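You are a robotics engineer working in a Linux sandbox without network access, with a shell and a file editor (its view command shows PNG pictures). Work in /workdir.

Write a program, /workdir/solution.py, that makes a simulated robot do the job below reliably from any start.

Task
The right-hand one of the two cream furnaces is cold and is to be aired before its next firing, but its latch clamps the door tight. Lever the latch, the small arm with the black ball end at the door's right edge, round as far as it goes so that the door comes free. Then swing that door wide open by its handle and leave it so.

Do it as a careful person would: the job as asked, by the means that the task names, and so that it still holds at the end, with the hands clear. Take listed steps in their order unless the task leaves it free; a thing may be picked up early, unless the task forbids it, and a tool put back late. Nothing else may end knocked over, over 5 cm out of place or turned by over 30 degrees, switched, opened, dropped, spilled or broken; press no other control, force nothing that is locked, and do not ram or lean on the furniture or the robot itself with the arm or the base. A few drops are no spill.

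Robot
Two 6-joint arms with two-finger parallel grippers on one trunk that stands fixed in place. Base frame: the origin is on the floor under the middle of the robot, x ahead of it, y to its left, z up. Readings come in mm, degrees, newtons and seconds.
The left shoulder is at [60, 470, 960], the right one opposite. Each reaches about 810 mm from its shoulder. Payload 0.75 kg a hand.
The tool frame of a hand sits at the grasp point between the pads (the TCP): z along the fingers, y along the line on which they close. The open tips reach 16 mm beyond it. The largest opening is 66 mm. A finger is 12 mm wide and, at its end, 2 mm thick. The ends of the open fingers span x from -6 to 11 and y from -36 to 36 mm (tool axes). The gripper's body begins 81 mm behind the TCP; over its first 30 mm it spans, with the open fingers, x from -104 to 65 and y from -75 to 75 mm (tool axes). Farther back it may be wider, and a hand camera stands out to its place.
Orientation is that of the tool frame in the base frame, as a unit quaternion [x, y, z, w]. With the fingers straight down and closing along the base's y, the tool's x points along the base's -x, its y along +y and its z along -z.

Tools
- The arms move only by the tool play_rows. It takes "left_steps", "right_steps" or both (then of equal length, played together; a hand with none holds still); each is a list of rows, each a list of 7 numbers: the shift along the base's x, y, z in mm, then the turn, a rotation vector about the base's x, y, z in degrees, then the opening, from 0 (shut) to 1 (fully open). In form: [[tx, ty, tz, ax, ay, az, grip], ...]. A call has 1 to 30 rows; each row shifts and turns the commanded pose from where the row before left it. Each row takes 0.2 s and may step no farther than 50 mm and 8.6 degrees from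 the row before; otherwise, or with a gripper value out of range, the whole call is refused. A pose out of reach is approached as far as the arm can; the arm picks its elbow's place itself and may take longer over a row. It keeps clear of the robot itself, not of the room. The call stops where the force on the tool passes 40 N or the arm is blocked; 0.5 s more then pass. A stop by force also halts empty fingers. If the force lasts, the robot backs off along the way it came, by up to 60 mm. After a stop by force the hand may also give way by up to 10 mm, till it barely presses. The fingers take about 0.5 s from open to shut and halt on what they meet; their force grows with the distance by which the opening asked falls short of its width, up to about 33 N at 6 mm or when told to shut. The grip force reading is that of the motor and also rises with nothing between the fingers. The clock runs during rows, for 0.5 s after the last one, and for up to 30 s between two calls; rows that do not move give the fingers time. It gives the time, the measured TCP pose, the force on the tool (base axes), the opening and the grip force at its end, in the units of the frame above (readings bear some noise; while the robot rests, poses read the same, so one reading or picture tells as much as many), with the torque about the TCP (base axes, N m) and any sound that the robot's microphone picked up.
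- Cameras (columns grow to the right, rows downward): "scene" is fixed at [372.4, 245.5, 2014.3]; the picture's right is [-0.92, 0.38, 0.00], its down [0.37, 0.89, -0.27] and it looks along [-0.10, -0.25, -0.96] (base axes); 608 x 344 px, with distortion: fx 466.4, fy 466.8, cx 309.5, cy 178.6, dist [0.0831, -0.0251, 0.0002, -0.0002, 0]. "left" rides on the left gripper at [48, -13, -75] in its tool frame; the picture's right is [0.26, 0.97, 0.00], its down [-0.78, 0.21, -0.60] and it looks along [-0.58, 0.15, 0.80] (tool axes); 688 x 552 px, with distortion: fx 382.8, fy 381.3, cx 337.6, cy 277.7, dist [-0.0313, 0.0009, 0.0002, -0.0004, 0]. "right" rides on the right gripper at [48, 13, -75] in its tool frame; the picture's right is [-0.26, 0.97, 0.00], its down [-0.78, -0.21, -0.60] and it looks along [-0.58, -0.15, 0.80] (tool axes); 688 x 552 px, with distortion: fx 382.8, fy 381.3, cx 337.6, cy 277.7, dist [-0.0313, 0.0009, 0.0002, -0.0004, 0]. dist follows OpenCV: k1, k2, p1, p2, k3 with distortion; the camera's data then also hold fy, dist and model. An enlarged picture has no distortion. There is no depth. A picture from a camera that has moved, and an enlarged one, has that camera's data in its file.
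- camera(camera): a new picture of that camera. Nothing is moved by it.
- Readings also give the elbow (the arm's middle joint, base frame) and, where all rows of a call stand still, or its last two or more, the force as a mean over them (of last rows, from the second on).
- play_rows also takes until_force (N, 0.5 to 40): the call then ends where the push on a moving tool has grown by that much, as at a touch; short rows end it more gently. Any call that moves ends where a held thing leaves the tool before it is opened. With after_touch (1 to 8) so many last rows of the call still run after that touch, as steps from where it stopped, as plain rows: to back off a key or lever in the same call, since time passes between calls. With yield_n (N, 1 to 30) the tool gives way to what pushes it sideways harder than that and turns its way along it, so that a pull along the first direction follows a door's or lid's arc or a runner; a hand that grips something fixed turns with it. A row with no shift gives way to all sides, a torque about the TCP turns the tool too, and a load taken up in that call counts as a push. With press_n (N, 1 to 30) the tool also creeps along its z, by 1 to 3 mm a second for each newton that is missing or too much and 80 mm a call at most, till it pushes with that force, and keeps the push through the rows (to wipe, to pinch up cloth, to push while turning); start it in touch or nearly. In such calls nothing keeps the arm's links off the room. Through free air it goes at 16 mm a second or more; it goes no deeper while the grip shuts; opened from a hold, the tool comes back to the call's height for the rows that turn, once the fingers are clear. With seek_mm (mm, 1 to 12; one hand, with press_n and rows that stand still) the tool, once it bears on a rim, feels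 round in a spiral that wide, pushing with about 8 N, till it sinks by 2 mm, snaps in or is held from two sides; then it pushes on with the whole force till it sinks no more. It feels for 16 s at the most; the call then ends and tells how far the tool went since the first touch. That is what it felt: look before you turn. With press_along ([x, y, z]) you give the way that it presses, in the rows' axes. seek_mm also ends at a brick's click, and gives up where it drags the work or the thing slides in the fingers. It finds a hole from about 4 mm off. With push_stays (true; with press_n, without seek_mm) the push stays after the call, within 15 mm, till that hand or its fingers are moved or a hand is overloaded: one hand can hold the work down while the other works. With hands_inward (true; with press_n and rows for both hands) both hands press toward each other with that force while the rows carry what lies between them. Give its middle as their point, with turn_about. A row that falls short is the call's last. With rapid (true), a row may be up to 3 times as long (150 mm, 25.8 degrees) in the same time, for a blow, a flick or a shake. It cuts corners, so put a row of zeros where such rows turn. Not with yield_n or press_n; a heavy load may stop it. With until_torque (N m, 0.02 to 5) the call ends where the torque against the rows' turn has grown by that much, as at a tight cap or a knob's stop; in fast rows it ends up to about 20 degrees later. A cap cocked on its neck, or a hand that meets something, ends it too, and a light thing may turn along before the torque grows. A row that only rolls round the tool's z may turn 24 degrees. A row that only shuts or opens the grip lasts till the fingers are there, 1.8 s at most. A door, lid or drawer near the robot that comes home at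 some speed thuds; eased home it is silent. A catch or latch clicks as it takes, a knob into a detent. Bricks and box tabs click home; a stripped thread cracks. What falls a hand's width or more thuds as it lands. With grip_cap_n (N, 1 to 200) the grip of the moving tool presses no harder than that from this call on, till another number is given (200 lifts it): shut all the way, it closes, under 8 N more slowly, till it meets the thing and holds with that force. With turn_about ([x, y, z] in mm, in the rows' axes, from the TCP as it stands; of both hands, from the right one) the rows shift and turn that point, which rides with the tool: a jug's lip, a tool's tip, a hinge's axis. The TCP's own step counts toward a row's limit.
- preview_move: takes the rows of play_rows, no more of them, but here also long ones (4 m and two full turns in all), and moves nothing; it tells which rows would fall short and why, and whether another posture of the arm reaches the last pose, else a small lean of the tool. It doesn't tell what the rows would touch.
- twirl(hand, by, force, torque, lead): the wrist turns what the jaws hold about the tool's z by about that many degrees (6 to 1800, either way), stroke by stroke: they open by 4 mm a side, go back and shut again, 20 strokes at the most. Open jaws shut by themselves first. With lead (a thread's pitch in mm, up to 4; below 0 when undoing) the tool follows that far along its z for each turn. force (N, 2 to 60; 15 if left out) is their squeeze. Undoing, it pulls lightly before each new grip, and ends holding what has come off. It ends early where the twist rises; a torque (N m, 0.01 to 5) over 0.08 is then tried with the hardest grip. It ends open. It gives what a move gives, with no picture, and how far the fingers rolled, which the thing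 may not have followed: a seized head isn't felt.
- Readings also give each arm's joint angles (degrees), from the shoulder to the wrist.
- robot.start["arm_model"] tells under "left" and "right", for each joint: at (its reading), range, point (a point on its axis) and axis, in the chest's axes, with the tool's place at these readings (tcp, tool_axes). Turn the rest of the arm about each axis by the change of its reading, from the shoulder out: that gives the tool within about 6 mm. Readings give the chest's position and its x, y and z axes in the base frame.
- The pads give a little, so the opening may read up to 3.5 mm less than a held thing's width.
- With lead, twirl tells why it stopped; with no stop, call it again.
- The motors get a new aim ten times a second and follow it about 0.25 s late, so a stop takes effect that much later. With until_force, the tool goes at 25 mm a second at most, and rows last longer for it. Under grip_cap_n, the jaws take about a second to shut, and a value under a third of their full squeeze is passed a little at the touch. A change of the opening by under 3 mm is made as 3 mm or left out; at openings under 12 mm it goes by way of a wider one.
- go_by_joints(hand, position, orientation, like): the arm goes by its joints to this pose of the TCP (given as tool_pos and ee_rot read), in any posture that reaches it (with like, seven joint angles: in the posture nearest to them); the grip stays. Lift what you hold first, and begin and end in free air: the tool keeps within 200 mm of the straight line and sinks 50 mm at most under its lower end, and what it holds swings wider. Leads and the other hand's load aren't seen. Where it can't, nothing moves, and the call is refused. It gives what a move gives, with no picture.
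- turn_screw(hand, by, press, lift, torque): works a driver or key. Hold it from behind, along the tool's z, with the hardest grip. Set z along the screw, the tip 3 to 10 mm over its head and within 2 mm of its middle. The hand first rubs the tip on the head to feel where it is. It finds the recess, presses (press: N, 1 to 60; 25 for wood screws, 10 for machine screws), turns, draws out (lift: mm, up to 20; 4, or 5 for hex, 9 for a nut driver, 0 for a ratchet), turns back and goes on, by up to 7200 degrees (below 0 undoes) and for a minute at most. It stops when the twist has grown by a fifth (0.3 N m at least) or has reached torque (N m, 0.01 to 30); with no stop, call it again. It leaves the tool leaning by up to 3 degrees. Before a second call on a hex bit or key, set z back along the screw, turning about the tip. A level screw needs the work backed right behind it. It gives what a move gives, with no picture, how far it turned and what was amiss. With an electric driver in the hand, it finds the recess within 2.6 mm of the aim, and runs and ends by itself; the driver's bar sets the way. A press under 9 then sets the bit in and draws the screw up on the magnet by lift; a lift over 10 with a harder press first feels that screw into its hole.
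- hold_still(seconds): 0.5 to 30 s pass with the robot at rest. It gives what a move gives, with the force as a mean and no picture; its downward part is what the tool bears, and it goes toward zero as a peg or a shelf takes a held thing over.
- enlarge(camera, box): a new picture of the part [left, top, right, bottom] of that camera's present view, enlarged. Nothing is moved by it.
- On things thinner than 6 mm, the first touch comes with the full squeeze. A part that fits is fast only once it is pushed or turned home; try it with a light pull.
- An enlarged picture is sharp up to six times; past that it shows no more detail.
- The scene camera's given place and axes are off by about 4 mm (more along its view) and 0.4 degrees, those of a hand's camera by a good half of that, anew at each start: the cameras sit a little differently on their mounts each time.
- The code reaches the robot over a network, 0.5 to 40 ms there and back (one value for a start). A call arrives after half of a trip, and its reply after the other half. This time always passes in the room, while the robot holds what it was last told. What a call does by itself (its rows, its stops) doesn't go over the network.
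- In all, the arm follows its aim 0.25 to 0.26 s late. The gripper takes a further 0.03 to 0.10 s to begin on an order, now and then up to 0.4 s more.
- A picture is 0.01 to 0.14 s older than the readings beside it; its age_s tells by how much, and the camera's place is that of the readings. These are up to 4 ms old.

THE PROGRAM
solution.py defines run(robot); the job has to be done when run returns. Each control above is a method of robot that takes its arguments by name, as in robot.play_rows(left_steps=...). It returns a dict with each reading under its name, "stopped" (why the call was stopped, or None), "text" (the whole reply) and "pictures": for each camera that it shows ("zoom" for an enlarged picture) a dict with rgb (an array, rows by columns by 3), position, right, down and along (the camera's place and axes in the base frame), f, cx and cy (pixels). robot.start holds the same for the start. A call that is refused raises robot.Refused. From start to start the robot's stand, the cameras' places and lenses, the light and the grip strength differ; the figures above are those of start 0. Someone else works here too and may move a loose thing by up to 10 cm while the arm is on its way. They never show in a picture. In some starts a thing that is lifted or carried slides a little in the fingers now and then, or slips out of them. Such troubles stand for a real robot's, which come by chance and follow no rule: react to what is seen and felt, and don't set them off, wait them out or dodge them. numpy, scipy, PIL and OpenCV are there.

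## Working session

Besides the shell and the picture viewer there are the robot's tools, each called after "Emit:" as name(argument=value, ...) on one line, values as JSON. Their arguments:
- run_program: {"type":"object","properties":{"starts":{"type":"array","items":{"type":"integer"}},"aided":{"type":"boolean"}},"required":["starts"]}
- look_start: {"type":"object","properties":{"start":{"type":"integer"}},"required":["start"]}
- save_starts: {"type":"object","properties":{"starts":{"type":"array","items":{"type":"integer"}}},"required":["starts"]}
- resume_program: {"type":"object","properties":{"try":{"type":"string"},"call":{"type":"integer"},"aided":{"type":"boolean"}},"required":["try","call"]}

Start 0 reads:
clock: 0.0
left_tool_pos: [300.4, 470.3, 1196.8]
left_ee_rot: [0.001, 1.0, -0.001, -0.003]
left_contact_force: [0.2, -0.4, 1.0]
left_ft_torque: [0.02, -0.07, 0.01]
left_finger_gap: 66.0
left_grasp_force: 0.2
left_joint angles: [-0.1, -16.4, 0.0, 80.3, 0.1, 116.6, -0.2]
left_elbow: [33.0, 470.1, 1265.1]
right_tool_pos: [294.8, -197.7, 1198.9]
right_ee_rot: [0.0, 1.0, -0.004, -0.003]
right_contact_force: [0.3, -0.3, -2.0]
right_ft_torque: [0.1, -0.08, 0.02]
right_finger_gap: 66.0
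right_grasp_force: 0.1
right_joint angles: [49.2, 8.3, 0.0, 51.6, 0.0, 120.8, 49.2]
right_elbow: [127.1, -393.0, 1248.1]
chest position: [-0.1, -0.1, 960.0]
chest axes: [[1.0, 0.0, 0.0], [0.0, 1.0, 0.0], [0.0, 0.0, 1.0]]
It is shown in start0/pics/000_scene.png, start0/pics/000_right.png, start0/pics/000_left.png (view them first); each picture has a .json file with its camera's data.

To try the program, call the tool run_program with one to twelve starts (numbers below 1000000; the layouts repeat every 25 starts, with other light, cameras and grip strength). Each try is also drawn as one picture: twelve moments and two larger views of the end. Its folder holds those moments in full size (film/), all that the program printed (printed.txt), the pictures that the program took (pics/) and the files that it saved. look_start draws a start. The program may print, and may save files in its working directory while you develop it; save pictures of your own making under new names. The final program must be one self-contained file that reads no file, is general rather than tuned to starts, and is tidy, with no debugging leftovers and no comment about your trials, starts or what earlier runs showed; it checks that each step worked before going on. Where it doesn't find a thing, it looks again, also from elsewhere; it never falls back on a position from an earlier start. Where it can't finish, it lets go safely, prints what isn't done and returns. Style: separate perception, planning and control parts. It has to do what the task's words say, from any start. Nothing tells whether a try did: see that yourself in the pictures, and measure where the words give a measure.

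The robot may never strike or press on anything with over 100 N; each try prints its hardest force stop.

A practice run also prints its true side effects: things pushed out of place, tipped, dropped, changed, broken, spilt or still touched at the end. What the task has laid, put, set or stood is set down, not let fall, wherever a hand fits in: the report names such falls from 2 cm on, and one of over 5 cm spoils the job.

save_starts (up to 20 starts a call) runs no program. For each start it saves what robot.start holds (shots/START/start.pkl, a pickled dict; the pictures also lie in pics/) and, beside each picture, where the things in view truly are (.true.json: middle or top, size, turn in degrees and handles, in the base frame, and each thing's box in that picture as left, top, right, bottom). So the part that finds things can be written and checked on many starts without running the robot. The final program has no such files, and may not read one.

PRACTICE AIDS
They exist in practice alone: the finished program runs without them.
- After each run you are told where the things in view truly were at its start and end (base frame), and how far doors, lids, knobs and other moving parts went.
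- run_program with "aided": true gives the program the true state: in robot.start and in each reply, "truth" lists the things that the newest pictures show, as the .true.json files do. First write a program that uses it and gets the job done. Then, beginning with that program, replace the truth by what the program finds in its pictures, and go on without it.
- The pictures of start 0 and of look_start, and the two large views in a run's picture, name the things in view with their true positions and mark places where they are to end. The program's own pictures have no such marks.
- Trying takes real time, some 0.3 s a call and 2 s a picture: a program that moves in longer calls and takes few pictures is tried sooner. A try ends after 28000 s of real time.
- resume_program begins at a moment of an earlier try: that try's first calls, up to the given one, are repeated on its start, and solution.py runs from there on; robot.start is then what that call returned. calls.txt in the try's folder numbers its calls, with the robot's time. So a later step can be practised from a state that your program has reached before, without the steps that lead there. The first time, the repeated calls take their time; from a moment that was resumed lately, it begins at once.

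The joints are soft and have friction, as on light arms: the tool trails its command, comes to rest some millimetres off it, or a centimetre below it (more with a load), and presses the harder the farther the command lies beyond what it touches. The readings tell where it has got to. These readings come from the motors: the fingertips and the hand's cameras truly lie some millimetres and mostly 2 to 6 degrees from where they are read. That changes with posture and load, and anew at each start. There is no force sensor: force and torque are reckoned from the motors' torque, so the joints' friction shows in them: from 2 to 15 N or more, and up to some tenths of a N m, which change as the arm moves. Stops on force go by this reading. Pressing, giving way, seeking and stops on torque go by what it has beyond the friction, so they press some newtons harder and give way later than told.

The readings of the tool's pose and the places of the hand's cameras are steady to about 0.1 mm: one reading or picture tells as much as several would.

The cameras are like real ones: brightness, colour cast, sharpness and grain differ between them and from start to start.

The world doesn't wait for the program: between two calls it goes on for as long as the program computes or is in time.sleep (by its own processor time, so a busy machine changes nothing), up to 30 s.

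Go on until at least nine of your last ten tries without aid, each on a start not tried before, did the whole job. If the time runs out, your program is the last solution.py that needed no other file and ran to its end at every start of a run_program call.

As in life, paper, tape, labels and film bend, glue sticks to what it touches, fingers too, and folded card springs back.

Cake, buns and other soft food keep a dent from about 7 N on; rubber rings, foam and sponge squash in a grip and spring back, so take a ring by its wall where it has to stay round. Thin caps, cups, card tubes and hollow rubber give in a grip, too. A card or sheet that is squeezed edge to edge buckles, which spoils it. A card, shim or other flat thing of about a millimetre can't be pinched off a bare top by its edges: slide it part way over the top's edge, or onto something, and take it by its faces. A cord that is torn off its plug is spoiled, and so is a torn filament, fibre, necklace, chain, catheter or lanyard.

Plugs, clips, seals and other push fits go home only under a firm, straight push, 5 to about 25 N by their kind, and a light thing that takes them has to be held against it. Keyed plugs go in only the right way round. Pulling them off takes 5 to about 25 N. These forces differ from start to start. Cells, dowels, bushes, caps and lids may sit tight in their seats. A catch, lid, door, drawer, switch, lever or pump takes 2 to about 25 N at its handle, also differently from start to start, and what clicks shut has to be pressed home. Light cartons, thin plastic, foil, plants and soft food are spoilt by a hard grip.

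```bash
cd /workdir; ls -laR . | head -50; cat start0/pics/*.json; nproc; python -V
```

```text
.:
total 16
drwxr-xr-x  4 agent agent 4096 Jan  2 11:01 .
drwxr-xr-x 22 root  root  4096 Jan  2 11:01 ..
drwxr-xr-x  2 agent agent 4096 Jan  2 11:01 pics
drwxr-xr-x  3 agent agent 4096 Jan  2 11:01 start0

./pics:
total 8
drwxr-xr-x 2 agent agent 4096 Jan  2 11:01 .
drwxr-xr-x 4 agent agent 4096 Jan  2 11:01 ..

./start0:
total 12
drwxr-xr-x 3 agent agent 4096 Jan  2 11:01 .
drwxr-xr-x 4 agent agent 4096 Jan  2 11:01 ..
drwxr-xr-x 2 agent agent 4096 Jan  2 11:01 pics

./start0/pics:
total 1128
drwxr-xr-x 2 agent agent   4096 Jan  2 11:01 .
drwxr-xr-x 3 agent agent   4096 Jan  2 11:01 ..
-rw-r--r-- 1 agent agent    275 Jan  1  1970 000_left.json
-rw-r--r-- 1 agent agent 375624 Jan  1  1970 000_left.png
-rw-r--r-- 1 agent agent    278 Jan  1  1970 000_right.json
-rw-r--r-- 1 agent agent 445548 Jan  1  1970 000_right.png
-rw-r--r-- 1 agent agent    274 Jan  1  1970 000_scene.json
-rw-r--r-- 1 agent agent 308683 Jan  1  1970 000_scene.png
{"position": [253.5, 457.4, 1271.9], "right": [-0.2563, 0.9666, 0.0007], "down": [0.7807, 0.2066, 0.5897], "along": [0.5699, 0.1517, -0.8075], "f": 382.8, "cx": 337.6, "cy": 277.7, "fy": 381.3, "dist": [-0.0313, 0.0009, 0.0002, -0.0004, 0], "model": "radial", "age_s": 0.042}{"position": [247.2, -183.6, 1274.1], "right": [0.2559, 0.9666, -0.0113], "down": [0.7803, -0.1997, 0.5927], "along": [0.5707, -0.1604, -0.8053], "f": 382.8, "cx": 337.6, "cy": 277.7, "fy": 381.3, "dist": [-0.0313, 0.0009, 0.0002, -0.0004, 0], "model": "radial", "age_s": 0.028}{"position": [372.4, 245.5, 2014.3], "right": [-0.9242, 0.3818, 0.0], "down": [0.3673, 0.8892, -0.2727], "along": [-0.1041, -0.252, -0.9621], "f": 466.4, "cx": 309.5, "cy": 178.6, "fy": 466.8, "dist": [0.0831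, -0.0251, 0.0002, -0.0002, 0], "model": "radial", "age_s": 0.093}2
Python 3.13.15
```

View /workdir/start0/pics/000_scene.png

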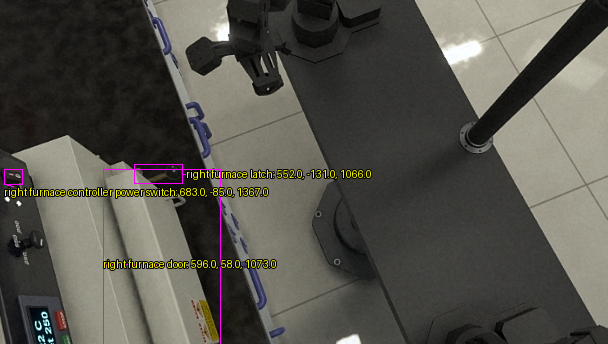

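View /workdir/start0/pics/000_right.png

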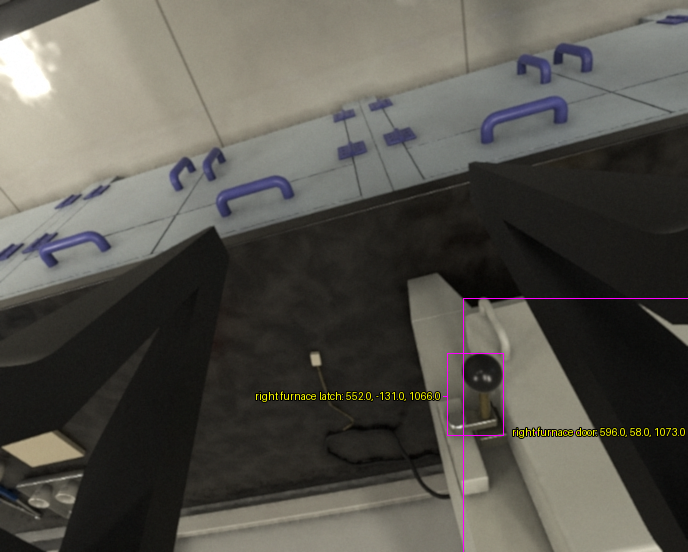

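View /workdir/start0/pics/000_left.png

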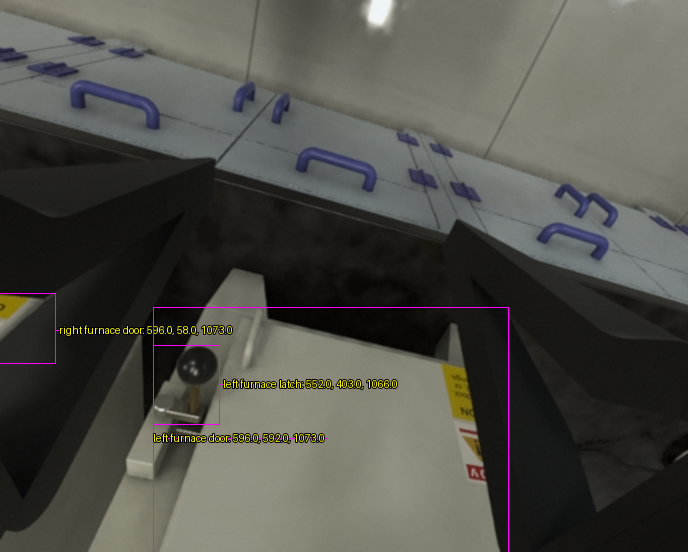

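Emit:
save_starts(starts=[0,1,2,3,4,5,6,7,8,9,10,11,12,13,14])

```text
shots/0: start.pkl, pics/000_scene.true.json, pics/000_right.true.json, pics/000_left.true.json
shots/1: start.pkl, pics/000_scene.true.json, pics/000_right.true.json, pics/000_left.true.json
shots/2: start.pkl, pics/000_scene.true.json, pics/000_right.true.json, pics/000_left.true.json
shots/3: start.pkl, pics/000_scene.true.json, pics/000_right.true.json, pics/000_left.true.json
shots/4: start.pkl, pics/000_scene.true.json, pics/000_right.true.json, pics/000_left.true.json
shots/5: start.pkl, pics/000_scene.true.json, pics/000_right.true.json, pics/000_left.true.json
shots/6: start.pkl, pics/000_scene.true.json, pics/000_right.true.json, pics/000_left.true.json
shots/7: start.pkl, pics/000_scene.true.json, pics/000_right.true.json, pics/000_left.true.json
shots/8: start.pkl, pics/000_scene.true.json, pics/000_right.true.json, pics/000_left.true.json
shots/9: start.pkl, pics/000_scene.true.json, pics/000_right.true.json, pics/000_left.true.json
shots/10: start.pkl, pics/000_scene.true.json, pics/000_right.true.json, pics/000_left.true.json
shots/11: start.pkl, pics/000_scene.true.json, pics/000_right.true.json, pics/000_left.true.json
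shots/12: start.pkl, pics/000_scene.true.json, pics/000_right.true.json, pics/000_left.true.json
shots/13: start.pkl, pics/000_scene.true.json, pics/000_right.true.json, pics/000_left.true.json
shots/14: start.pkl, pics/000_scene.true.json, pics/000_right.true.json, pics/000_left.true.json
```

Emit:
look_start(start=1)

```text
clock: 0.0
left_tool_pos: [300.5, 470.1, 1156.9]
left_ee_rot: [-0.001, 1.0, 0.001, -0.005]
left_contact_force: [0.6, -0.2, 1.6]
left_ft_torque: [-0.01, 0.0, 0.01]
left_finger_gap: 65.9
left_grasp_force: 0.1
left_joint angles: [0.0, -19.2, 0.0, 91.0, -0.1, 108.8, 0.1]
left_elbow: [18.0, 470.0, 1262.9]
right_tool_pos: [300.4, -470.2, 1157.6]
right_ee_rot: [0.0, 1.0, 0.001, -0.004]
right_contact_force: [0.3, 0.6, 0.0]
right_ft_torque: [-0.02, -0.04, 0.01]
right_finger_gap: 65.9
right_grasp_force: 0.0
right_joint angles: [-0.1, -19.2, 0.0, 90.9, 0.1, 108.9, -0.1]
right_elbow: [18.1, -470.0, 1263.1]
chest position: [-0.2, 0.1, 959.9]
chest axes: [[1.0, 0.0, 0.0], [0.0, 1.0, 0.0], [0.0, 0.0, 1.0]]
pictures: runs/002_start1/pics/000_scene.png, runs/002_start1/pics/000_right.png, runs/002_start1/pics/000_left.png
```

```bash
cd /workdir; cat shots/0/pics/*.true.json; echo; python -c "
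import pickle,pprint
d=pickle.load(open('shots/0/start.pkl','rb'))
for k,v in d.items():
    if k=='pictures':
        for c,p in v.items(): print(c,{a:(b if a!='rgb' else b.shape) for a,b in p.items()})
    else: print(k); pprint.pprint(v,width=200)
"
```

```text
{"time_s": 0.0, "things": [{"name": "right furnace latch", "centre": [552.0, -131.0, 1066.0], "handles": [[526.0, -126.0, 1066.0]], "moves": "turns", "axis": [1.0, 0.0, 0.0], "pivot": [595.0, -153.0, 1066.0], "now": -0.0, "shut_open": [0.0, 120.0]}, {"name": "right furnace door", "centre": [596.0, 58.0, 1073.0], "handles": [[542.0, -90.0, 990.0]], "moves": "turns", "axis": [0.0, 0.0, -1.0], "pivot": [596.0, 245.0, 788.0], "now": 0.0, "shut_open": [0.0, 110.0], "box": [-22, 293, 55, 363]}, {"name": "left furnace latch", "centre": [552.0, 403.0, 1066.0], "handles": [[526.0, 408.0, 1066.0]], "moves": "turns", "axis": [1.0, 0.0, 0.0], "pivot": [595.0, 381.0, 1066.0], "now": -0.0, "shut_open": [0.0, 120.0], "box": [153, 345, 219, 424]}, {"name": "left furnace door", "centre": [596.0, 592.0, 1073.0], "handles": [[542.0, 444.0, 990.0]], "moves": "turns", "axis": [0.0, 0.0, -1.0], "pivot": [596.0, 779.0, 788.0], "now": 0.0, "shut_open": [0.0, 110.0], "box": [153, 307, 508, 564]}, {"name": "right furnace controller power switch", "centre": [683.0, -85.0, 1367.0], "moves": "turns", "axis": [0.0, 1.0, 0.0], "pivot": [687.0, -85.0, 1366.0], "now": 24.0, "shut_open": [0.0, 24.0]}]}{"time_s": 0.0, "things": [{"name": "right furnace latch", "centre": [552.0, -131.0, 1066.0], "handles": [[526.0, -126.0, 1066.0]], "moves": "turns", "axis": [1.0, 0.0, 0.0], "pivot": [595.0, -153.0, 1066.0], "now": -0.0, "shut_open": [0.0, 120.0], "box": [447, 353, 503, 435]}, {"name": "right furnace door", "centre": [596.0, 58.0, 1073.0], "handles":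 [[542.0, -90.0, 990.0]], "moves": "turns", "axis": [0.0, 0.0, -1.0], "pivot": [596.0, 245.0, 788.0], "now": 0.0, "shut_open": [0.0, 110.0], "box": [463, 298, 696, 564]}, {"name": "left furnace latch", "centre": [552.0, 403.0, 1066.0], "handles": [[526.0, 408.0, 1066.0]], "moves": "turns", "axis": [1.0, 0.0, 0.0], "pivot": [595.0, 381.0, 1066.0], "now": -0.0, "shut_open": [0.0, 120.0]}, {"name": "left furnace door", "centre": [596.0, 592.0, 1073.0], "handles": [[542.0, 444.0, 990.0]], "moves": "turns", "axis": [0.0, 0.0, -1.0], "pivot": [596.0, 779.0, 788.0], "now": 0.0, "shut_open": [0.0, 110.0]}, {"name": "right furnace controller power switch", "centre": [683.0, -85.0, 1367.0], "moves": "turns", "axis": [0.0, 1.0, 0.0], "pivot": [687.0, -85.0, 1366.0], "now": 24.0, "shut_open": [0.0, 24.0]}]}{"time_s": 0.0, "things": [{"name": "right furnace latch", "centre": [552.0, -131.0, 1066.0], "handles": [[526.0, -126.0, 1066.0]], "moves": "turns", "axis": [1.0, 0.0, 0.0], "pivot": [595.0, -153.0, 1066.0], "now": -0.0, "shut_open": [0.0, 120.0], "box": [134, 164, 182, 183]}, {"name": "right furnace door", "centre": [596.0, 58.0, 1073.0], "handles": [[542.0, -90.0, 990.0]], "moves": "turns", "axis": [0.0, 0.0, -1.0], "pivot": [596.0, 245.0, 788.0], "now": 0.0, "shut_open": [0.0, 110.0], "box": [103, 169, 220, 360]}, {"name": "left furnace latch", "centre": [552.0, 403.0, 1066.0], "handles": [[526.0, 408.0, 1066.0]], "moves": "turns", "axis": [1.0, 0.0, 0.0], "pivot": [595.0, 381.0, 1066.0], "now": -0.0, "shut_open": [0.0, 120.0]}, {"name": "left furnace door", "centre": [596.0, 592.0, 1073.0], "handles": [[542.0, 444.0, 990.0]], "moves": "turns", "axis": [0.0, 0.0, -1.0], "pivot": [596.0, 779.0, 788.0], "now": 0.0, "shut_open": [0.0, 110.0]}, {"name": "right furnace controller power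 switch", "centre": [683.0, -85.0, 1367.0], "moves": "turns", "axis": [0.0, 1.0, 0.0], "pivot": [687.0, -85.0, 1366.0], "now": 24.0, "shut_open": [0.0, 24.0], "box": [4, 169, 22, 184]}]}
stopped
None
text
('clock: 0.0\n'
 'left_tool_pos: [300.4, 470.3, 1196.8]\n'
 'left_ee_rot: [0.001, 1.0, -0.001, -0.003]\n'
 'left_contact_force: [0.2, -0.4, 1.0]\n'
 'left_ft_torque: [0.02, -0.07, 0.01]\n'
 'left_finger_gap: 66.0\n'
 'left_grasp_force: 0.2\n'
 'left_joint angles: [-0.1, -16.4, 0.0, 80.3, 0.1, 116.6, -0.2]\n'
 'left_elbow: [33.0, 470.1, 1265.1]\n'
 'right_tool_pos: [294.8, -197.7, 1198.9]\n'
 'right_ee_rot: [0.0, 1.0, -0.004, -0.003]\n'
 'right_contact_force: [0.3, -0.3, -2.0]\n'
 'right_ft_torque: [0.1, -0.08, 0.02]\n'
 'right_finger_gap: 66.0\n'
 'right_grasp_force: 0.1\n'
 'right_joint angles: [49.2, 8.3, 0.0, 51.6, 0.0, 120.8, 49.2]\n'
 'right_elbow: [127.1, -393.0, 1248.1]\n'
 'chest position: [-0.1, -0.1, 960.0]\n'
 'chest axes: [[1.0, 0.0, 0.0], [0.0, 1.0, 0.0], [0.0, 0.0, 1.0]]')
clock
0.0
left_tool_pos
[300.4, 470.3, 1196.8]
left_ee_rot
[0.001, 1.0, -0.001, -0.003]
left_contact_force
[0.2, -0.4, 1.0]
left_ft_torque
[0.02, -0.07, 0.01]
left_finger_gap
66.0
left_grasp_force
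0.2
left_joint angles
[-0.1, -16.4, 0.0, 80.3, 0.1, 116.6, -0.2]
left_elbow
[33.0, 470.1, 1265.1]
right_tool_pos
[294.8, -197.7, 1198.9]
right_ee_rot
[0.0, 1.0, -0.004, -0.003]
right_contact_force
[0.3, -0.3, -2.0]
right_ft_torque
[0.1, -0.08, 0.02]
right_finger_gap
66.0
right_grasp_force
0.1
right_joint angles
[49.2, 8.3, 0.0, 51.6, 0.0, 120.8, 49.2]
right_elbow
[127.1, -393.0, 1248.1]
chest position
[-0.1, -0.1, 960.0]
chest axes
[[1.0, 0.0, 0.0], [0.0, 1.0, 0.0], [0.0, 0.0, 1.0]]
scene {'position': array([ 372.4,  245.5, 2014.3]), 'right': array([-0.9242,  0.3818,  0.    ]), 'down': array([ 0.3673,  0.8892, -0.2727]), 'along': array([-0.1041, -0.252 , -0.9621]), 'f': 466.4, 'cx': 309.5, 'cy': 178.6, 'fy': 466.8, 'dist': array([ 0.0831, -0.0251,  0.0002, -0.0002,  0.    ]), 'model': 'radial', 'age_s': 0.093, 'rgb': (344, 608, 3)}
right {'position': array([ 247.2, -183.6, 1274.1]), 'right': array([ 0.2559,  0.9666, -0.0113]), 'down': array([ 0.7803, -0.1997,  0.5927]), 'along': array([ 0.5707, -0.1604, -0.8053]), 'f': 382.8, 'cx': 337.6, 'cy': 277.7, 'fy': 381.3, 'dist': array([-0.0313,  0.0009,  0.0002, -0.0004,  0.    ]), 'model': 'radial', 'age_s': 0.028, 'rgb': (552, 688, 3)}
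left {'position': array([ 253.5,  457.4, 1271.9]), 'right': array([-2.563e-01,  9.666e-01,  7.000e-04]), 'down': array([0.7807, 0.2066, 0.5897]), 'along': array([ 0.5699,  0.1517, -0.8075]), 'f': 382.8, 'cx': 337.6, 'cy': 277.7, 'fy': 381.3, 'dist': array([-0.0313,  0.0009,  0.0002, -0.0004,  0.    ]), 'model': 'radial', 'age_s': 0.042, 'rgb': (552, 688, 3)}
arm_model
{'left': {'at': [-0.14, -16.38, 0.0, 80.3, 0.09, 116.57, -0.2],
          'axis': [[0.0, 0.0, -1.0], [-0.0024, 1.0, 0.0], [0.0, 0.0, 0.0], [-0.0024, 1.0, 0.0], [-0.8982, -0.0022, -0.4396], [-0.0018, 1.0, -0.0014], [0.0086, 0.0014, 1.0]],
          'point': [[60.0, 470.0, -48.1], [60.0, 470.0, 0.0], [60.0, 470.0, 0.0], [32.5, 469.9, 304.6], [212.2, 470.4, 392.5], [302.0, 470.6, 436.5], [301.1, 470.4, 331.8]],
          'range': [[-175.0, 175.0], [-104.0, 70.0], [0.0, 0.0], [2.0, 178.0], [-175.0, 175.0], [-105.0, 126.0], [-175.0, 175.0]],
          'slides': [False, False, False, False, False, False, False],
          'tcp': [300.3, 470.3, 236.8],
          'tool_axes': [[-1.0, 0.0009, 0.0078], [0.0009, 1.0, -0.0014], [-0.0078, -0.0014, -1.0]]},
 'right': {'at': [49.24, 8.31, 0.0, 51.63, -0.02, 120.76, 49.24],
           'axis': [[0.0, 0.0, 1.0], [-0.7575, 0.6528, 0.0], [0.0, 0.0, 0.0], [-0.7575, 0.6528, 0.0], [0.565, 0.6556, 0.5009], [-0.7574, 0.653, -0.0002], [-0.0078, -0.0094, -0.9999]],
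           'point': [[60.0, -470.0, -48.0], [60.0, -470.0, 0.0], [60.0, -470.0, 0.0], [126.8, -392.5, 288.2], [239.8, -261.4, 388.4], [296.3, -195.8, 438.5], [295.5, -196.8, 333.8]],
           'range': [[-175.0, 175.0], [-104.0, 70.0], [0.0, 0.0], [2.0, 178.0], [-175.0, 175.0], [-105.0, 126.0], [-175.0, 175.0]],
           'slides': [False, False, False, False, False, False, False],
           'tcp': [294.8, -197.7, 238.8],
           'tool_axes': [[-1.0, 0.0009, 0.007], [0.0008, 1.0, -0.0094], [-0.007, -0.0094, -0.9999]]}}
```

View /workdir/runs/002_start1/pics/000_scene.png

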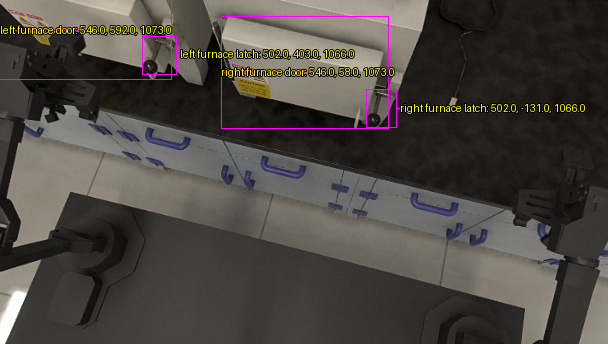

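View /workdir/runs/002_start1/pics/000_right.png

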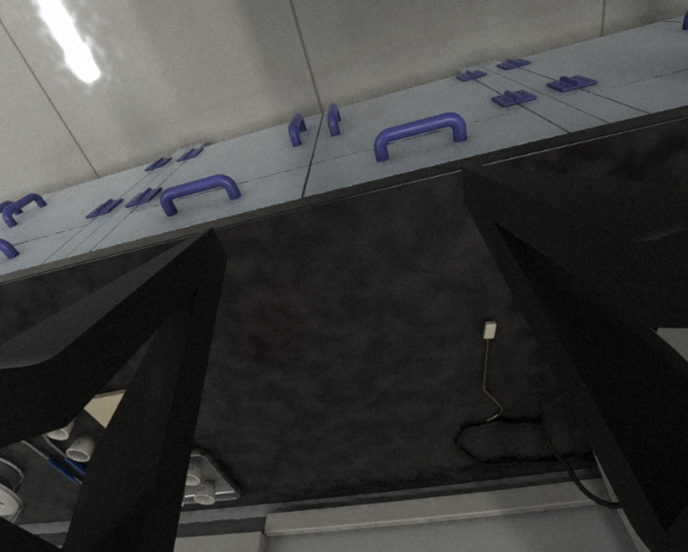

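```bash
cd /workdir; cat > /tmp/tab.py <<'E'
import pickle,json,glob,numpy as np,cv2
ims=[];imr=[]
for s in range(15):
    d=pickle.load(open(f'shots/{s}/start.pkl','rb'))
    T={}
    for c in ['scene','left','right']:
        for t in json.load(open(f'shots/{s}/pics/000_{c}.true.json'))['things']: T[t['name']]=t
    print(s,d['left_tool_pos'],d['right_tool_pos'],d['chest position'],d['pictures']['scene']['position'],d['pictures']['scene']['rgb'].shape,d['pictures']['scene']['f'],d['pictures']['right']['rgb'].shape,d['pictures']['right']['f'])
    for n,t in T.items():
        print('    ',n,{k:v for k,v in t.items() if k not in('name','box','moves')})
    ims.append(cv2.resize(d['pictures']['scene']['rgb'],(608,344)))
    imr.append(cv2.resize(d['pictures']['right']['rgb'],(430,345)))
cv2.imwrite('/tmp/sc.png',np.vstack([np.hstack(ims[i:i+3]) for i in range(0,15,3)])[...,::-1])
cv2.imwrite('/tmp/ri.png',np.vstack([np.hstack(imr[i:i+5]) for i in range(0,15,5)])[...,::-1])
E
python /tmp/tab.py
```

```text
0 [300.4, 470.3, 1196.8] [294.8, -197.7, 1198.9] [-0.1, -0.1, 960.0] [ 372.4  245.5 2014.3] (344, 608, 3) 466.4 (552, 688, 3) 382.8
     right furnace latch {'centre': [552.0, -131.0, 1066.0], 'handles': [[526.0, -126.0, 1066.0]], 'axis': [1.0, 0.0, 0.0], 'pivot': [595.0, -153.0, 1066.0], 'now': -0.0, 'shut_open': [0.0, 120.0]}
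     right furnace door {'centre': [596.0, 58.0, 1073.0], 'handles': [[542.0, -90.0, 990.0]], 'axis': [0.0, 0.0, -1.0], 'pivot': [596.0, 245.0, 788.0], 'now': 0.0, 'shut_open': [0.0, 110.0]}
     left furnace latch {'centre': [552.0, 403.0, 1066.0], 'handles': [[526.0, 408.0, 1066.0]], 'axis': [1.0, 0.0, 0.0], 'pivot': [595.0, 381.0, 1066.0], 'now': -0.0, 'shut_open': [0.0, 120.0]}
     left furnace door {'centre': [596.0, 592.0, 1073.0], 'handles': [[542.0, 444.0, 990.0]], 'axis': [0.0, 0.0, -1.0], 'pivot': [596.0, 779.0, 788.0], 'now': 0.0, 'shut_open': [0.0, 110.0]}
     right furnace controller power switch {'centre': [683.0, -85.0, 1367.0], 'axis': [0.0, 1.0, 0.0], 'pivot': [687.0, -85.0, 1366.0], 'now': 24.0, 'shut_open': [0.0, 24.0]}
1 [300.5, 470.1, 1156.9] [300.4, -470.2, 1157.6] [-0.2, 0.1, 959.9] [  31.   -86.4 2062.8] (344, 608, 3) 466.4 (552, 688, 3) 382.8
     right furnace latch {'centre': [502.0, -131.0, 1066.0], 'handles': [[476.0, -126.0, 1066.0]], 'axis': [1.0, 0.0, 0.0], 'pivot': [545.0, -153.0, 1066.0], 'now': -0.0, 'shut_open': [0.0, 120.0]}
     right furnace door {'centre': [546.0, 58.0, 1073.0], 'handles': [[492.0, -90.0, 990.0]], 'axis': [0.0, 0.0, -1.0], 'pivot': [546.0, 245.0, 788.0], 'now': 0.0, 'shut_open': [0.0, 110.0]}
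     left furnace latch {'centre': [502.0, 403.0, 1066.0], 'handles': [[476.0, 408.0, 1066.0]], 'axis': [1.0, 0.0, 0.0], 'pivot': [545.0, 381.0, 1066.0], 'now': -0.0, 'shut_open': [0.0, 120.0]}
     left furnace door {'centre': [546.0, 592.0, 1073.0], 'handles': [[492.0, 444.0, 990.0]], 'axis': [0.0, 0.0, -1.0], 'pivot': [546.0, 779.0, 788.0], 'now': 0.0, 'shut_open': [0.0, 110.0]}
2 [300.6, 470.3, 1157.3] [300.3, -470.3, 1157.9] [-0.0, 0.1, 960.0] [-201.4  -62.9 2078.9] (344, 608, 3) 440.5 (552, 688, 3) 382.8
     right furnace latch {'centre': [352.0, -81.0, 1066.0], 'handles': [[326.0, -76.0, 1066.0]], 'axis': [1.0, 0.0, 0.0], 'pivot': [395.0, -103.0, 1066.0], 'now': -0.0, 'shut_open': [0.0, 120.0]}
     right furnace door {'centre': [396.0, 108.0, 1073.0], 'handles': [[342.0, -40.0, 990.0]], 'axis': [0.0, 0.0, -1.0], 'pivot': [396.0, 295.0, 788.0], 'now': 0.0, 'shut_open': [0.0, 110.0]}
     left furnace latch {'centre': [352.0, 453.0, 1066.0], 'handles': [[326.0, 458.0, 1066.0]], 'axis': [1.0, 0.0, 0.0], 'pivot': [395.0, 431.0, 1066.0], 'now': -0.0, 'shut_open': [0.0, 120.0]}
     left furnace door {'centre': [396.0, 642.0, 1073.0], 'handles': [[342.0, 494.0, 990.0]], 'axis': [0.0, 0.0, -1.0], 'pivot': [396.0, 829.0, 788.0], 'now': 0.0, 'shut_open': [0.0, 110.0]}
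3 [300.9, 470.3, 1195.6] [240.1, -672.0, 1192.9] [0.3, 0.1, 960.1] [  21.2  -60.1 2155.9] (344, 608, 3) 416.4 (552, 688, 3) 382.8
     right furnace latch {'centre': [552.0, -131.0, 1066.0], 'handles': [[526.0, -126.0, 1066.0]], 'axis': [1.0, 0.0, 0.0], 'pivot': [595.0, -153.0, 1066.0], 'now': -0.0, 'shut_open': [0.0, 120.0]}
     right furnace door {'centre': [596.0, 58.0, 1073.0], 'handles': [[542.0, -90.0, 990.0]], 'axis': [0.0, 0.0, -1.0], 'pivot': [596.0, 245.0, 788.0], 'now': 0.0, 'shut_open': [0.0, 110.0]}
     left furnace latch {'centre': [552.0, 403.0, 1066.0], 'handles': [[526.0, 408.0, 1066.0]], 'axis': [1.0, 0.0, 0.0], 'pivot': [595.0, 381.0, 1066.0], 'now': -0.0, 'shut_open': [0.0, 120.0]}
     left furnace door {'centre': [596.0, 592.0, 1073.0], 'handles': [[542.0, 444.0, 990.0]], 'axis': [0.0, 0.0, -1.0], 'pivot': [596.0, 779.0, 788.0], 'now': 0.0, 'shut_open': [0.0, 110.0]}
     left furnace controller heat dial {'centre': [674.0, 549.0, 1366.0], 'handles': [[671.0, 549.0, 1366.0]], 'axis': [1.0, 0.0, 0.0], 'pivot': [687.0, 549.0, 1366.0], 'now': 0.0, 'shut_open': [0.0, 120.0]}
     left furnace controller power switch {'centre': [683.0, 449.0, 1367.0], 'axis': [0.0, 1.0, 0.0], 'pivot': [687.0, 449.0, 1366.0], 'now': 24.0, 'shut_open': [0.0, 24.0]}
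4 [300.6, 470.3, 1196.5] [303.1, -185.7, 1198.7] [-0.1, -0.1, 959.9] [ 584.   177.4 1955.6] (344, 608, 3) 466.4 (552, 688, 3) 382.8
     right furnace latch {'centre': [502.0, -131.0, 1066.0], 'handles': [[476.0, -126.0, 1066.0]], 'axis': [1.0, 0.0, 0.0], 'pivot': [545.0, -153.0, 1066.0], 'now': -0.0, 'shut_open': [0.0, 120.0]}
     right furnace door {'centre': [546.0, 58.0, 1073.0], 'handles': [[492.0, -90.0, 990.0]], 'axis': [0.0, 0.0, -1.0], 'pivot': [546.0, 245.0, 788.0], 'now': 0.0, 'shut_open': [0.0, 110.0]}
     left furnace latch {'centre': [502.0, 403.0, 1066.0], 'handles': [[476.0, 408.0, 1066.0]], 'axis': [1.0, 0.0, 0.0], 'pivot': [545.0, 381.0, 1066.0], 'now': -0.0, 'shut_open': [0.0, 120.0]}
     left furnace door {'centre': [546.0, 592.0, 1073.0], 'handles': [[492.0, 444.0, 990.0]], 'axis': [0.0, 0.0, -1.0], 'pivot': [546.0, 779.0, 788.0], 'now': 0.0, 'shut_open': [0.0, 110.0]}
5 [300.6, 470.4, 1195.8] [289.5, -204.7, 1198.5] [-0.0, -0.1, 960.0] [ 427.8  -47.8 2028.5] (344, 608, 3) 357.5 (552, 688, 3) 382.8
     right furnace latch {'centre': [552.0, -181.0, 1066.0], 'handles': [[526.0, -176.0, 1066.0]], 'axis': [1.0, 0.0, 0.0], 'pivot': [595.0, -203.0, 1066.0], 'now': -0.0, 'shut_open': [0.0, 120.0]}
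     right furnace door {'centre': [596.0, 8.0, 1073.0], 'handles': [[542.0, -140.0, 990.0]], 'axis': [0.0, 0.0, -1.0], 'pivot': [596.0, 195.0, 788.0], 'now': 0.0, 'shut_open': [0.0, 110.0]}
     left furnace latch {'centre': [552.0, 353.0, 1066.0], 'handles': [[526.0, 358.0, 1066.0]], 'axis': [1.0, 0.0, 0.0], 'pivot': [595.0, 331.0, 1066.0], 'now': -0.0, 'shut_open': [0.0, 120.0]}
     left furnace door {'centre': [596.0, 542.0, 1073.0], 'handles': [[542.0, 394.0, 990.0]], 'axis': [0.0, 0.0, -1.0], 'pivot': [596.0, 729.0, 788.0], 'now': 0.0, 'shut_open': [0.0, 110.0]}
     left furnace controller power switch {'centre': [683.0, 399.0, 1367.0], 'axis': [0.0, 1.0, 0.0], 'pivot': [687.0, 399.0, 1366.0], 'now': 24.0, 'shut_open': [0.0, 24.0]}
6 [300.9, 469.8, 1194.6] [240.0, -671.3, 1192.5] [0.0, -0.0, 959.8] [ 113.2 -169.9 2173.2] (344, 608, 3) 466.4 (552, 688, 3) 382.8
     right furnace latch {'centre': [552.0, -131.0, 1066.0], 'handles': [[526.0, -126.0, 1066.0]], 'axis': [1.0, 0.0, 0.0], 'pivot': [595.0, -153.0, 1066.0], 'now': -0.0, 'shut_open': [0.0, 120.0]}
     right furnace door {'centre': [596.0, 58.0, 1073.0], 'handles': [[542.0, -90.0, 990.0]], 'axis': [0.0, 0.0, -1.0], 'pivot': [596.0, 245.0, 788.0], 'now': 0.0, 'shut_open': [0.0, 110.0]}
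     left furnace latch {'centre': [552.0, 403.0, 1066.0], 'handles': [[526.0, 408.0, 1066.0]], 'axis': [1.0, 0.0, 0.0], 'pivot': [595.0, 381.0, 1066.0], 'now': -0.0, 'shut_open': [0.0, 120.0]}
     left furnace door {'centre': [596.0, 592.0, 1073.0], 'handles': [[542.0, 444.0, 990.0]], 'axis': [0.0, 0.0, -1.0], 'pivot': [596.0, 779.0, 788.0], 'now': 0.0, 'shut_open': [0.0, 110.0]}
7 [300.4, 470.3, 1194.6] [300.4, -188.6, 1198.0] [-0.0, -0.0, 959.9] [ 586.9  112.4 1956.2] (344, 608, 3) 442.0 (552, 688, 3) 382.8
     right furnace latch {'centre': [502.0, -131.0, 1066.0], 'handles': [[476.0, -126.0, 1066.0]], 'axis': [1.0, 0.0, 0.0], 'pivot': [545.0, -153.0, 1066.0], 'now': -0.0, 'shut_open': [0.0, 120.0]}
     right furnace door {'centre': [546.0, 58.0, 1073.0], 'handles': [[492.0, -90.0, 990.0]], 'axis': [0.0, 0.0, -1.0], 'pivot': [546.0, 245.0, 788.0], 'now': 0.0, 'shut_open': [0.0, 110.0]}
     left furnace latch {'centre': [502.0, 403.0, 1066.0], 'handles': [[476.0, 408.0, 1066.0]], 'axis': [1.0, 0.0, 0.0], 'pivot': [545.0, 381.0, 1066.0], 'now': -0.0, 'shut_open': [0.0, 120.0]}
     left furnace door {'centre': [546.0, 592.0, 1073.0], 'handles': [[492.0, 444.0, 990.0]], 'axis': [0.0, 0.0, -1.0], 'pivot': [546.0, 779.0, 788.0], 'now': 0.0, 'shut_open': [0.0, 110.0]}
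8 [300.4, 470.6, 1157.5] [300.5, -470.4, 1157.8] [0.0, -0.1, 960.1] [6.000e-01 7.650e+01 2.123e+03] (344, 608, 3) 328.5 (552, 688, 3) 382.8
     right furnace latch {'centre': [352.0, -81.0, 1066.0], 'handles': [[326.0, -76.0, 1066.0]], 'axis': [1.0, 0.0, 0.0], 'pivot': [395.0, -103.0, 1066.0], 'now': -0.0, 'shut_open': [0.0, 120.0]}
     right furnace door {'centre': [396.0, 108.0, 1073.0], 'handles': [[342.0, -40.0, 990.0]], 'axis': [0.0, 0.0, -1.0], 'pivot': [396.0, 295.0, 788.0], 'now': 0.0, 'shut_open': [0.0, 110.0]}
     left furnace latch {'centre': [352.0, 453.0, 1066.0], 'handles': [[326.0, 458.0, 1066.0]], 'axis': [1.0, 0.0, 0.0], 'pivot': [395.0, 431.0, 1066.0], 'now': -0.0, 'shut_open': [0.0, 120.0]}
     left furnace door {'centre': [396.0, 642.0, 1073.0], 'handles': [[342.0, 494.0, 990.0]], 'axis': [0.0, 0.0, -1.0], 'pivot': [396.0, 829.0, 788.0], 'now': 0.0, 'shut_open': [0.0, 110.0]}
     left furnace controller power switch {'centre': [483.0, 499.0, 1367.0], 'axis': [0.0, 1.0, 0.0], 'pivot': [487.0, 499.0, 1366.0], 'now': 24.0, 'shut_open': [0.0, 24.0]}
     left furnace controller heat dial {'centre': [474.0, 599.0, 1366.0], 'handles': [[471.0, 599.0, 1366.0]], 'axis': [1.0, 0.0, 0.0], 'pivot': [487.0, 599.0, 1366.0], 'now': 0.0, 'shut_open': [0.0, 120.0]}
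     left furnace controller stop key {'centre': [481.0, 709.0, 1342.0], 'axis': [1.0, 0.0, 0.0], 'now': -0.0, 'shut_open': [0.0, 3.0]}
     right furnace controller start key {'centre': [481.0, 208.0, 1342.0], 'axis': [1.0, 0.0, 0.0], 'now': -0.0, 'shut_open': [0.0, 3.0]}
     left furnace controller start key {'centre': [481.0, 742.0, 1342.0], 'axis': [1.0, 0.0, 0.0], 'now': -0.0, 'shut_open': [0.0, 3.0]}
     right furnace controller stop key {'centre': [481.0, 175.0, 1342.0], 'axis': [1.0, 0.0, 0.0], 'now': -0.0, 'shut_open': [0.0, 3.0]}
     left furnace controller {'centre': [644.0, 634.0, 1360.0], 'size': [360.0, 322.0, 164.0], 'yaw': -90.0, 'tilt': 0, 'foot_top_z': [1278.0, 1442.0]}
9 [299.7, 470.5, 1157.3] [300.0, -470.0, 1157.1] [-0.0, 0.1, 960.1] [  -7.1  -24.3 2036.6] (344, 608, 3) 432.6 (552, 688, 3) 382.8
     right furnace latch {'centre': [552.0, -131.0, 1066.0], 'handles': [[526.0, -126.0, 1066.0]], 'axis': [1.0, 0.0, 0.0], 'pivot': [595.0, -153.0, 1066.0], 'now': -0.0, 'shut_open': [0.0, 120.0]}
     right furnace door {'centre': [596.0, 58.0, 1073.0], 'handles': [[542.0, -90.0, 990.0]], 'axis': [0.0, 0.0, -1.0], 'pivot': [596.0, 245.0, 788.0], 'now': 0.0, 'shut_open': [0.0, 110.0]}
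     left furnace latch {'centre': [552.0, 403.0, 1066.0], 'handles': [[526.0, 408.0, 1066.0]], 'axis': [1.0, 0.0, 0.0], 'pivot': [595.0, 381.0, 1066.0], 'now': -0.0, 'shut_open': [0.0, 120.0]}
     left furnace door {'centre': [596.0, 592.0, 1073.0], 'handles': [[542.0, 444.0, 990.0]], 'axis': [0.0, 0.0, -1.0], 'pivot': [596.0, 779.0, 788.0], 'now': 0.0, 'shut_open': [0.0, 110.0]}
10 [300.6, 469.6, 1195.1] [295.1, -197.1, 1199.1] [0.1, -0.1, 959.8] [ 340.7  362.3 1986.2] (344, 608, 3) 466.4 (552, 688, 3) 382.8
     right furnace latch {'centre': [502.0, -131.0, 1066.0], 'handles': [[476.0, -126.0, 1066.0]], 'axis': [1.0, 0.0, 0.0], 'pivot': [545.0, -153.0, 1066.0], 'now': -0.0, 'shut_open': [0.0, 120.0]}
     right furnace door {'centre': [546.0, 58.0, 1073.0], 'handles': [[492.0, -90.0, 990.0]], 'axis': [0.0, 0.0, -1.0], 'pivot': [546.0, 245.0, 788.0], 'now': 0.0, 'shut_open': [0.0, 110.0]}
     left furnace latch {'centre': [502.0, 403.0, 1066.0], 'handles': [[476.0, 408.0, 1066.0]], 'axis': [1.0, 0.0, 0.0], 'pivot': [545.0, 381.0, 1066.0], 'now': -0.0, 'shut_open': [0.0, 120.0]}
     left furnace door {'centre': [546.0, 592.0, 1073.0], 'handles': [[492.0, 444.0, 990.0]], 'axis': [0.0, 0.0, -1.0], 'pivot': [546.0, 779.0, 788.0], 'now': 0.0, 'shut_open': [0.0, 110.0]}
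     right furnace controller power switch {'centre': [633.0, -85.0, 1367.0], 'axis': [0.0, 1.0, 0.0], 'pivot': [637.0, -85.0, 1366.0], 'now': 24.0, 'shut_open': [0.0, 24.0]}
     right furnace controller heat dial {'centre': [624.0, 15.0, 1366.0], 'handles': [[621.0, 15.0, 1366.0]], 'axis': [1.0, 0.0, 0.0], 'pivot': [637.0, 15.0, 1366.0], 'now': 0.0, 'shut_open': [0.0, 120.0]}
11 [300.7, 470.6, 1194.9] [288.2, -206.3, 1198.3] [-0.1, -0.0, 960.0] [ 328.3   -2.2 2044.8] (344, 608, 3) 466.4 (552, 688, 3) 382.8
     right furnace latch {'centre': [552.0, -181.0, 1066.0], 'handles': [[526.0, -176.0, 1066.0]], 'axis': [1.0, 0.0, 0.0], 'pivot': [595.0, -203.0, 1066.0], 'now': -0.0, 'shut_open': [0.0, 120.0]}
     right furnace door {'centre': [596.0, 8.0, 1073.0], 'handles': [[542.0, -140.0, 990.0]], 'axis': [0.0, 0.0, -1.0], 'pivot': [596.0, 195.0, 788.0], 'now': 0.0, 'shut_open': [0.0, 110.0]}
     left furnace latch {'centre': [552.0, 353.0, 1066.0], 'handles': [[526.0, 358.0, 1066.0]], 'axis': [1.0, 0.0, 0.0], 'pivot': [595.0, 331.0, 1066.0], 'now': -0.0, 'shut_open': [0.0, 120.0]}
     left furnace door {'centre': [596.0, 542.0, 1073.0], 'handles': [[542.0, 394.0, 990.0]], 'axis': [0.0, 0.0, -1.0], 'pivot': [596.0, 729.0, 788.0], 'now': 0.0, 'shut_open': [0.0, 110.0]}
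     right furnace controller power switch {'centre': [683.0, -135.0, 1367.0], 'axis': [0.0, 1.0, 0.0], 'pivot': [687.0, -135.0, 1366.0], 'now': 24.0, 'shut_open': [0.0, 24.0]}
12 [300.7, 470.3, 1196.0] [238.3, -674.3, 1192.5] [0.1, 0.0, 960.0] [2.6900e+02 1.1000e+00 2.1868e+03] (344, 608, 3) 466.4 (552, 688, 3) 382.8
     right furnace latch {'centre': [502.0, -131.0, 1066.0], 'handles': [[476.0, -126.0, 1066.0]], 'axis': [1.0, 0.0, 0.0], 'pivot': [545.0, -153.0, 1066.0], 'now': -0.0, 'shut_open': [0.0, 120.0]}
     right furnace door {'centre': [546.0, 58.0, 1073.0], 'handles': [[492.0, -90.0, 990.0]], 'axis': [0.0, 0.0, -1.0], 'pivot': [546.0, 245.0, 788.0], 'now': 0.0, 'shut_open': [0.0, 110.0]}
     left furnace latch {'centre': [502.0, 403.0, 1066.0], 'handles': [[476.0, 408.0, 1066.0]], 'axis': [1.0, 0.0, 0.0], 'pivot': [545.0, 381.0, 1066.0], 'now': -0.0, 'shut_open': [0.0, 120.0]}
     left furnace door {'centre': [546.0, 592.0, 1073.0], 'handles': [[492.0, 444.0, 990.0]], 'axis': [0.0, 0.0, -1.0], 'pivot': [546.0, 779.0, 788.0], 'now': 0.0, 'shut_open': [0.0, 110.0]}
13 [300.5, 469.7, 1196.6] [296.3, -195.9, 1198.7] [-0.1, -0.1, 960.0] [ 330.3  222.4 2052.4] (344, 608, 3) 466.4 (552, 688, 3) 382.8
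     right furnace latch {'centre': [552.0, -181.0, 1066.0], 'handles': [[526.0, -176.0, 1066.0]], 'axis': [1.0, 0.0, 0.0], 'pivot': [595.0, -203.0, 1066.0], 'now': -0.0, 'shut_open': [0.0, 120.0]}
     right furnace door {'centre': [596.0, 8.0, 1073.0], 'handles': [[542.0, -140.0, 990.0]], 'axis': [0.0, 0.0, -1.0], 'pivot': [596.0, 195.0, 788.0], 'now': 0.0, 'shut_open': [0.0, 110.0]}
     left furnace latch {'centre': [552.0, 353.0, 1066.0], 'handles': [[526.0, 358.0, 1066.0]], 'axis': [1.0, 0.0, 0.0], 'pivot': [595.0, 331.0, 1066.0], 'now': -0.0, 'shut_open': [0.0, 120.0]}
     left furnace door {'centre': [596.0, 542.0, 1073.0], 'handles': [[542.0, 394.0, 990.0]], 'axis': [0.0, 0.0, -1.0], 'pivot': [596.0, 729.0, 788.0], 'now': 0.0, 'shut_open': [0.0, 110.0]}
     right furnace controller power switch {'centre': [683.0, -135.0, 1367.0], 'axis': [0.0, 1.0, 0.0], 'pivot': [687.0, -135.0, 1366.0], 'now': 24.0, 'shut_open': [0.0, 24.0]}
     right furnace controller heat dial {'centre': [674.0, -35.0, 1366.0], 'handles': [[671.0, -35.0, 1366.0]], 'axis': [1.0, 0.0, 0.0], 'pivot': [687.0, -35.0, 1366.0], 'now': 0.0, 'shut_open': [0.0, 120.0]}
14 [300.3, 470.7, 1157.6] [300.2, -469.9, 1157.6] [-0.1, -0.1, 959.9] [ -75.2   33.7 2031.8] (344, 608, 3) 394.7 (552, 688, 3) 382.8
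     right furnace latch {'centre': [502.0, -131.0, 1066.0], 'handles': [[476.0, -126.0, 1066.0]], 'axis': [1.0, 0.0, 0.0], 'pivot': [545.0, -153.0, 1066.0], 'now': -0.0, 'shut_open': [0.0, 120.0]}
     right furnace door {'centre': [546.0, 58.0, 1073.0], 'handles': [[492.0, -90.0, 990.0]], 'axis': [0.0, 0.0, -1.0], 'pivot': [546.0, 245.0, 788.0], 'now': 0.0, 'shut_open': [0.0, 110.0]}
     left furnace latch {'centre': [502.0, 403.0, 1066.0], 'handles': [[476.0, 408.0, 1066.0]], 'axis': [1.0, 0.0, 0.0], 'pivot': [545.0, 381.0, 1066.0], 'now': -0.0, 'shut_open': [0.0, 120.0]}
     left furnace door {'centre': [546.0, 592.0, 1073.0], 'handles': [[492.0, 444.0, 990.0]], 'axis': [0.0, 0.0, -1.0], 'pivot': [546.0, 779.0, 788.0], 'now': 0.0, 'shut_open': [0.0, 110.0]}
     left furnace controller heat dial {'centre': [624.0, 549.0, 1366.0], 'handles': [[621.0, 549.0, 1366.0]], 'axis': [1.0, 0.0, 0.0], 'pivot': [637.0, 549.0, 1366.0], 'now': 0.0, 'shut_open': [0.0, 120.0]}
     left furnace controller stop key {'centre': [631.0, 659.0, 1342.0], 'axis': [1.0, 0.0, 0.0], 'now': -0.0, 'shut_open': [0.0, 3.0]}
     left furnace controller start key {'centre': [631.0, 692.0, 1342.0], 'axis': [1.0, 0.0, 0.0], 'now': -0.0, 'shut_open': [0.0, 3.0]}
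```

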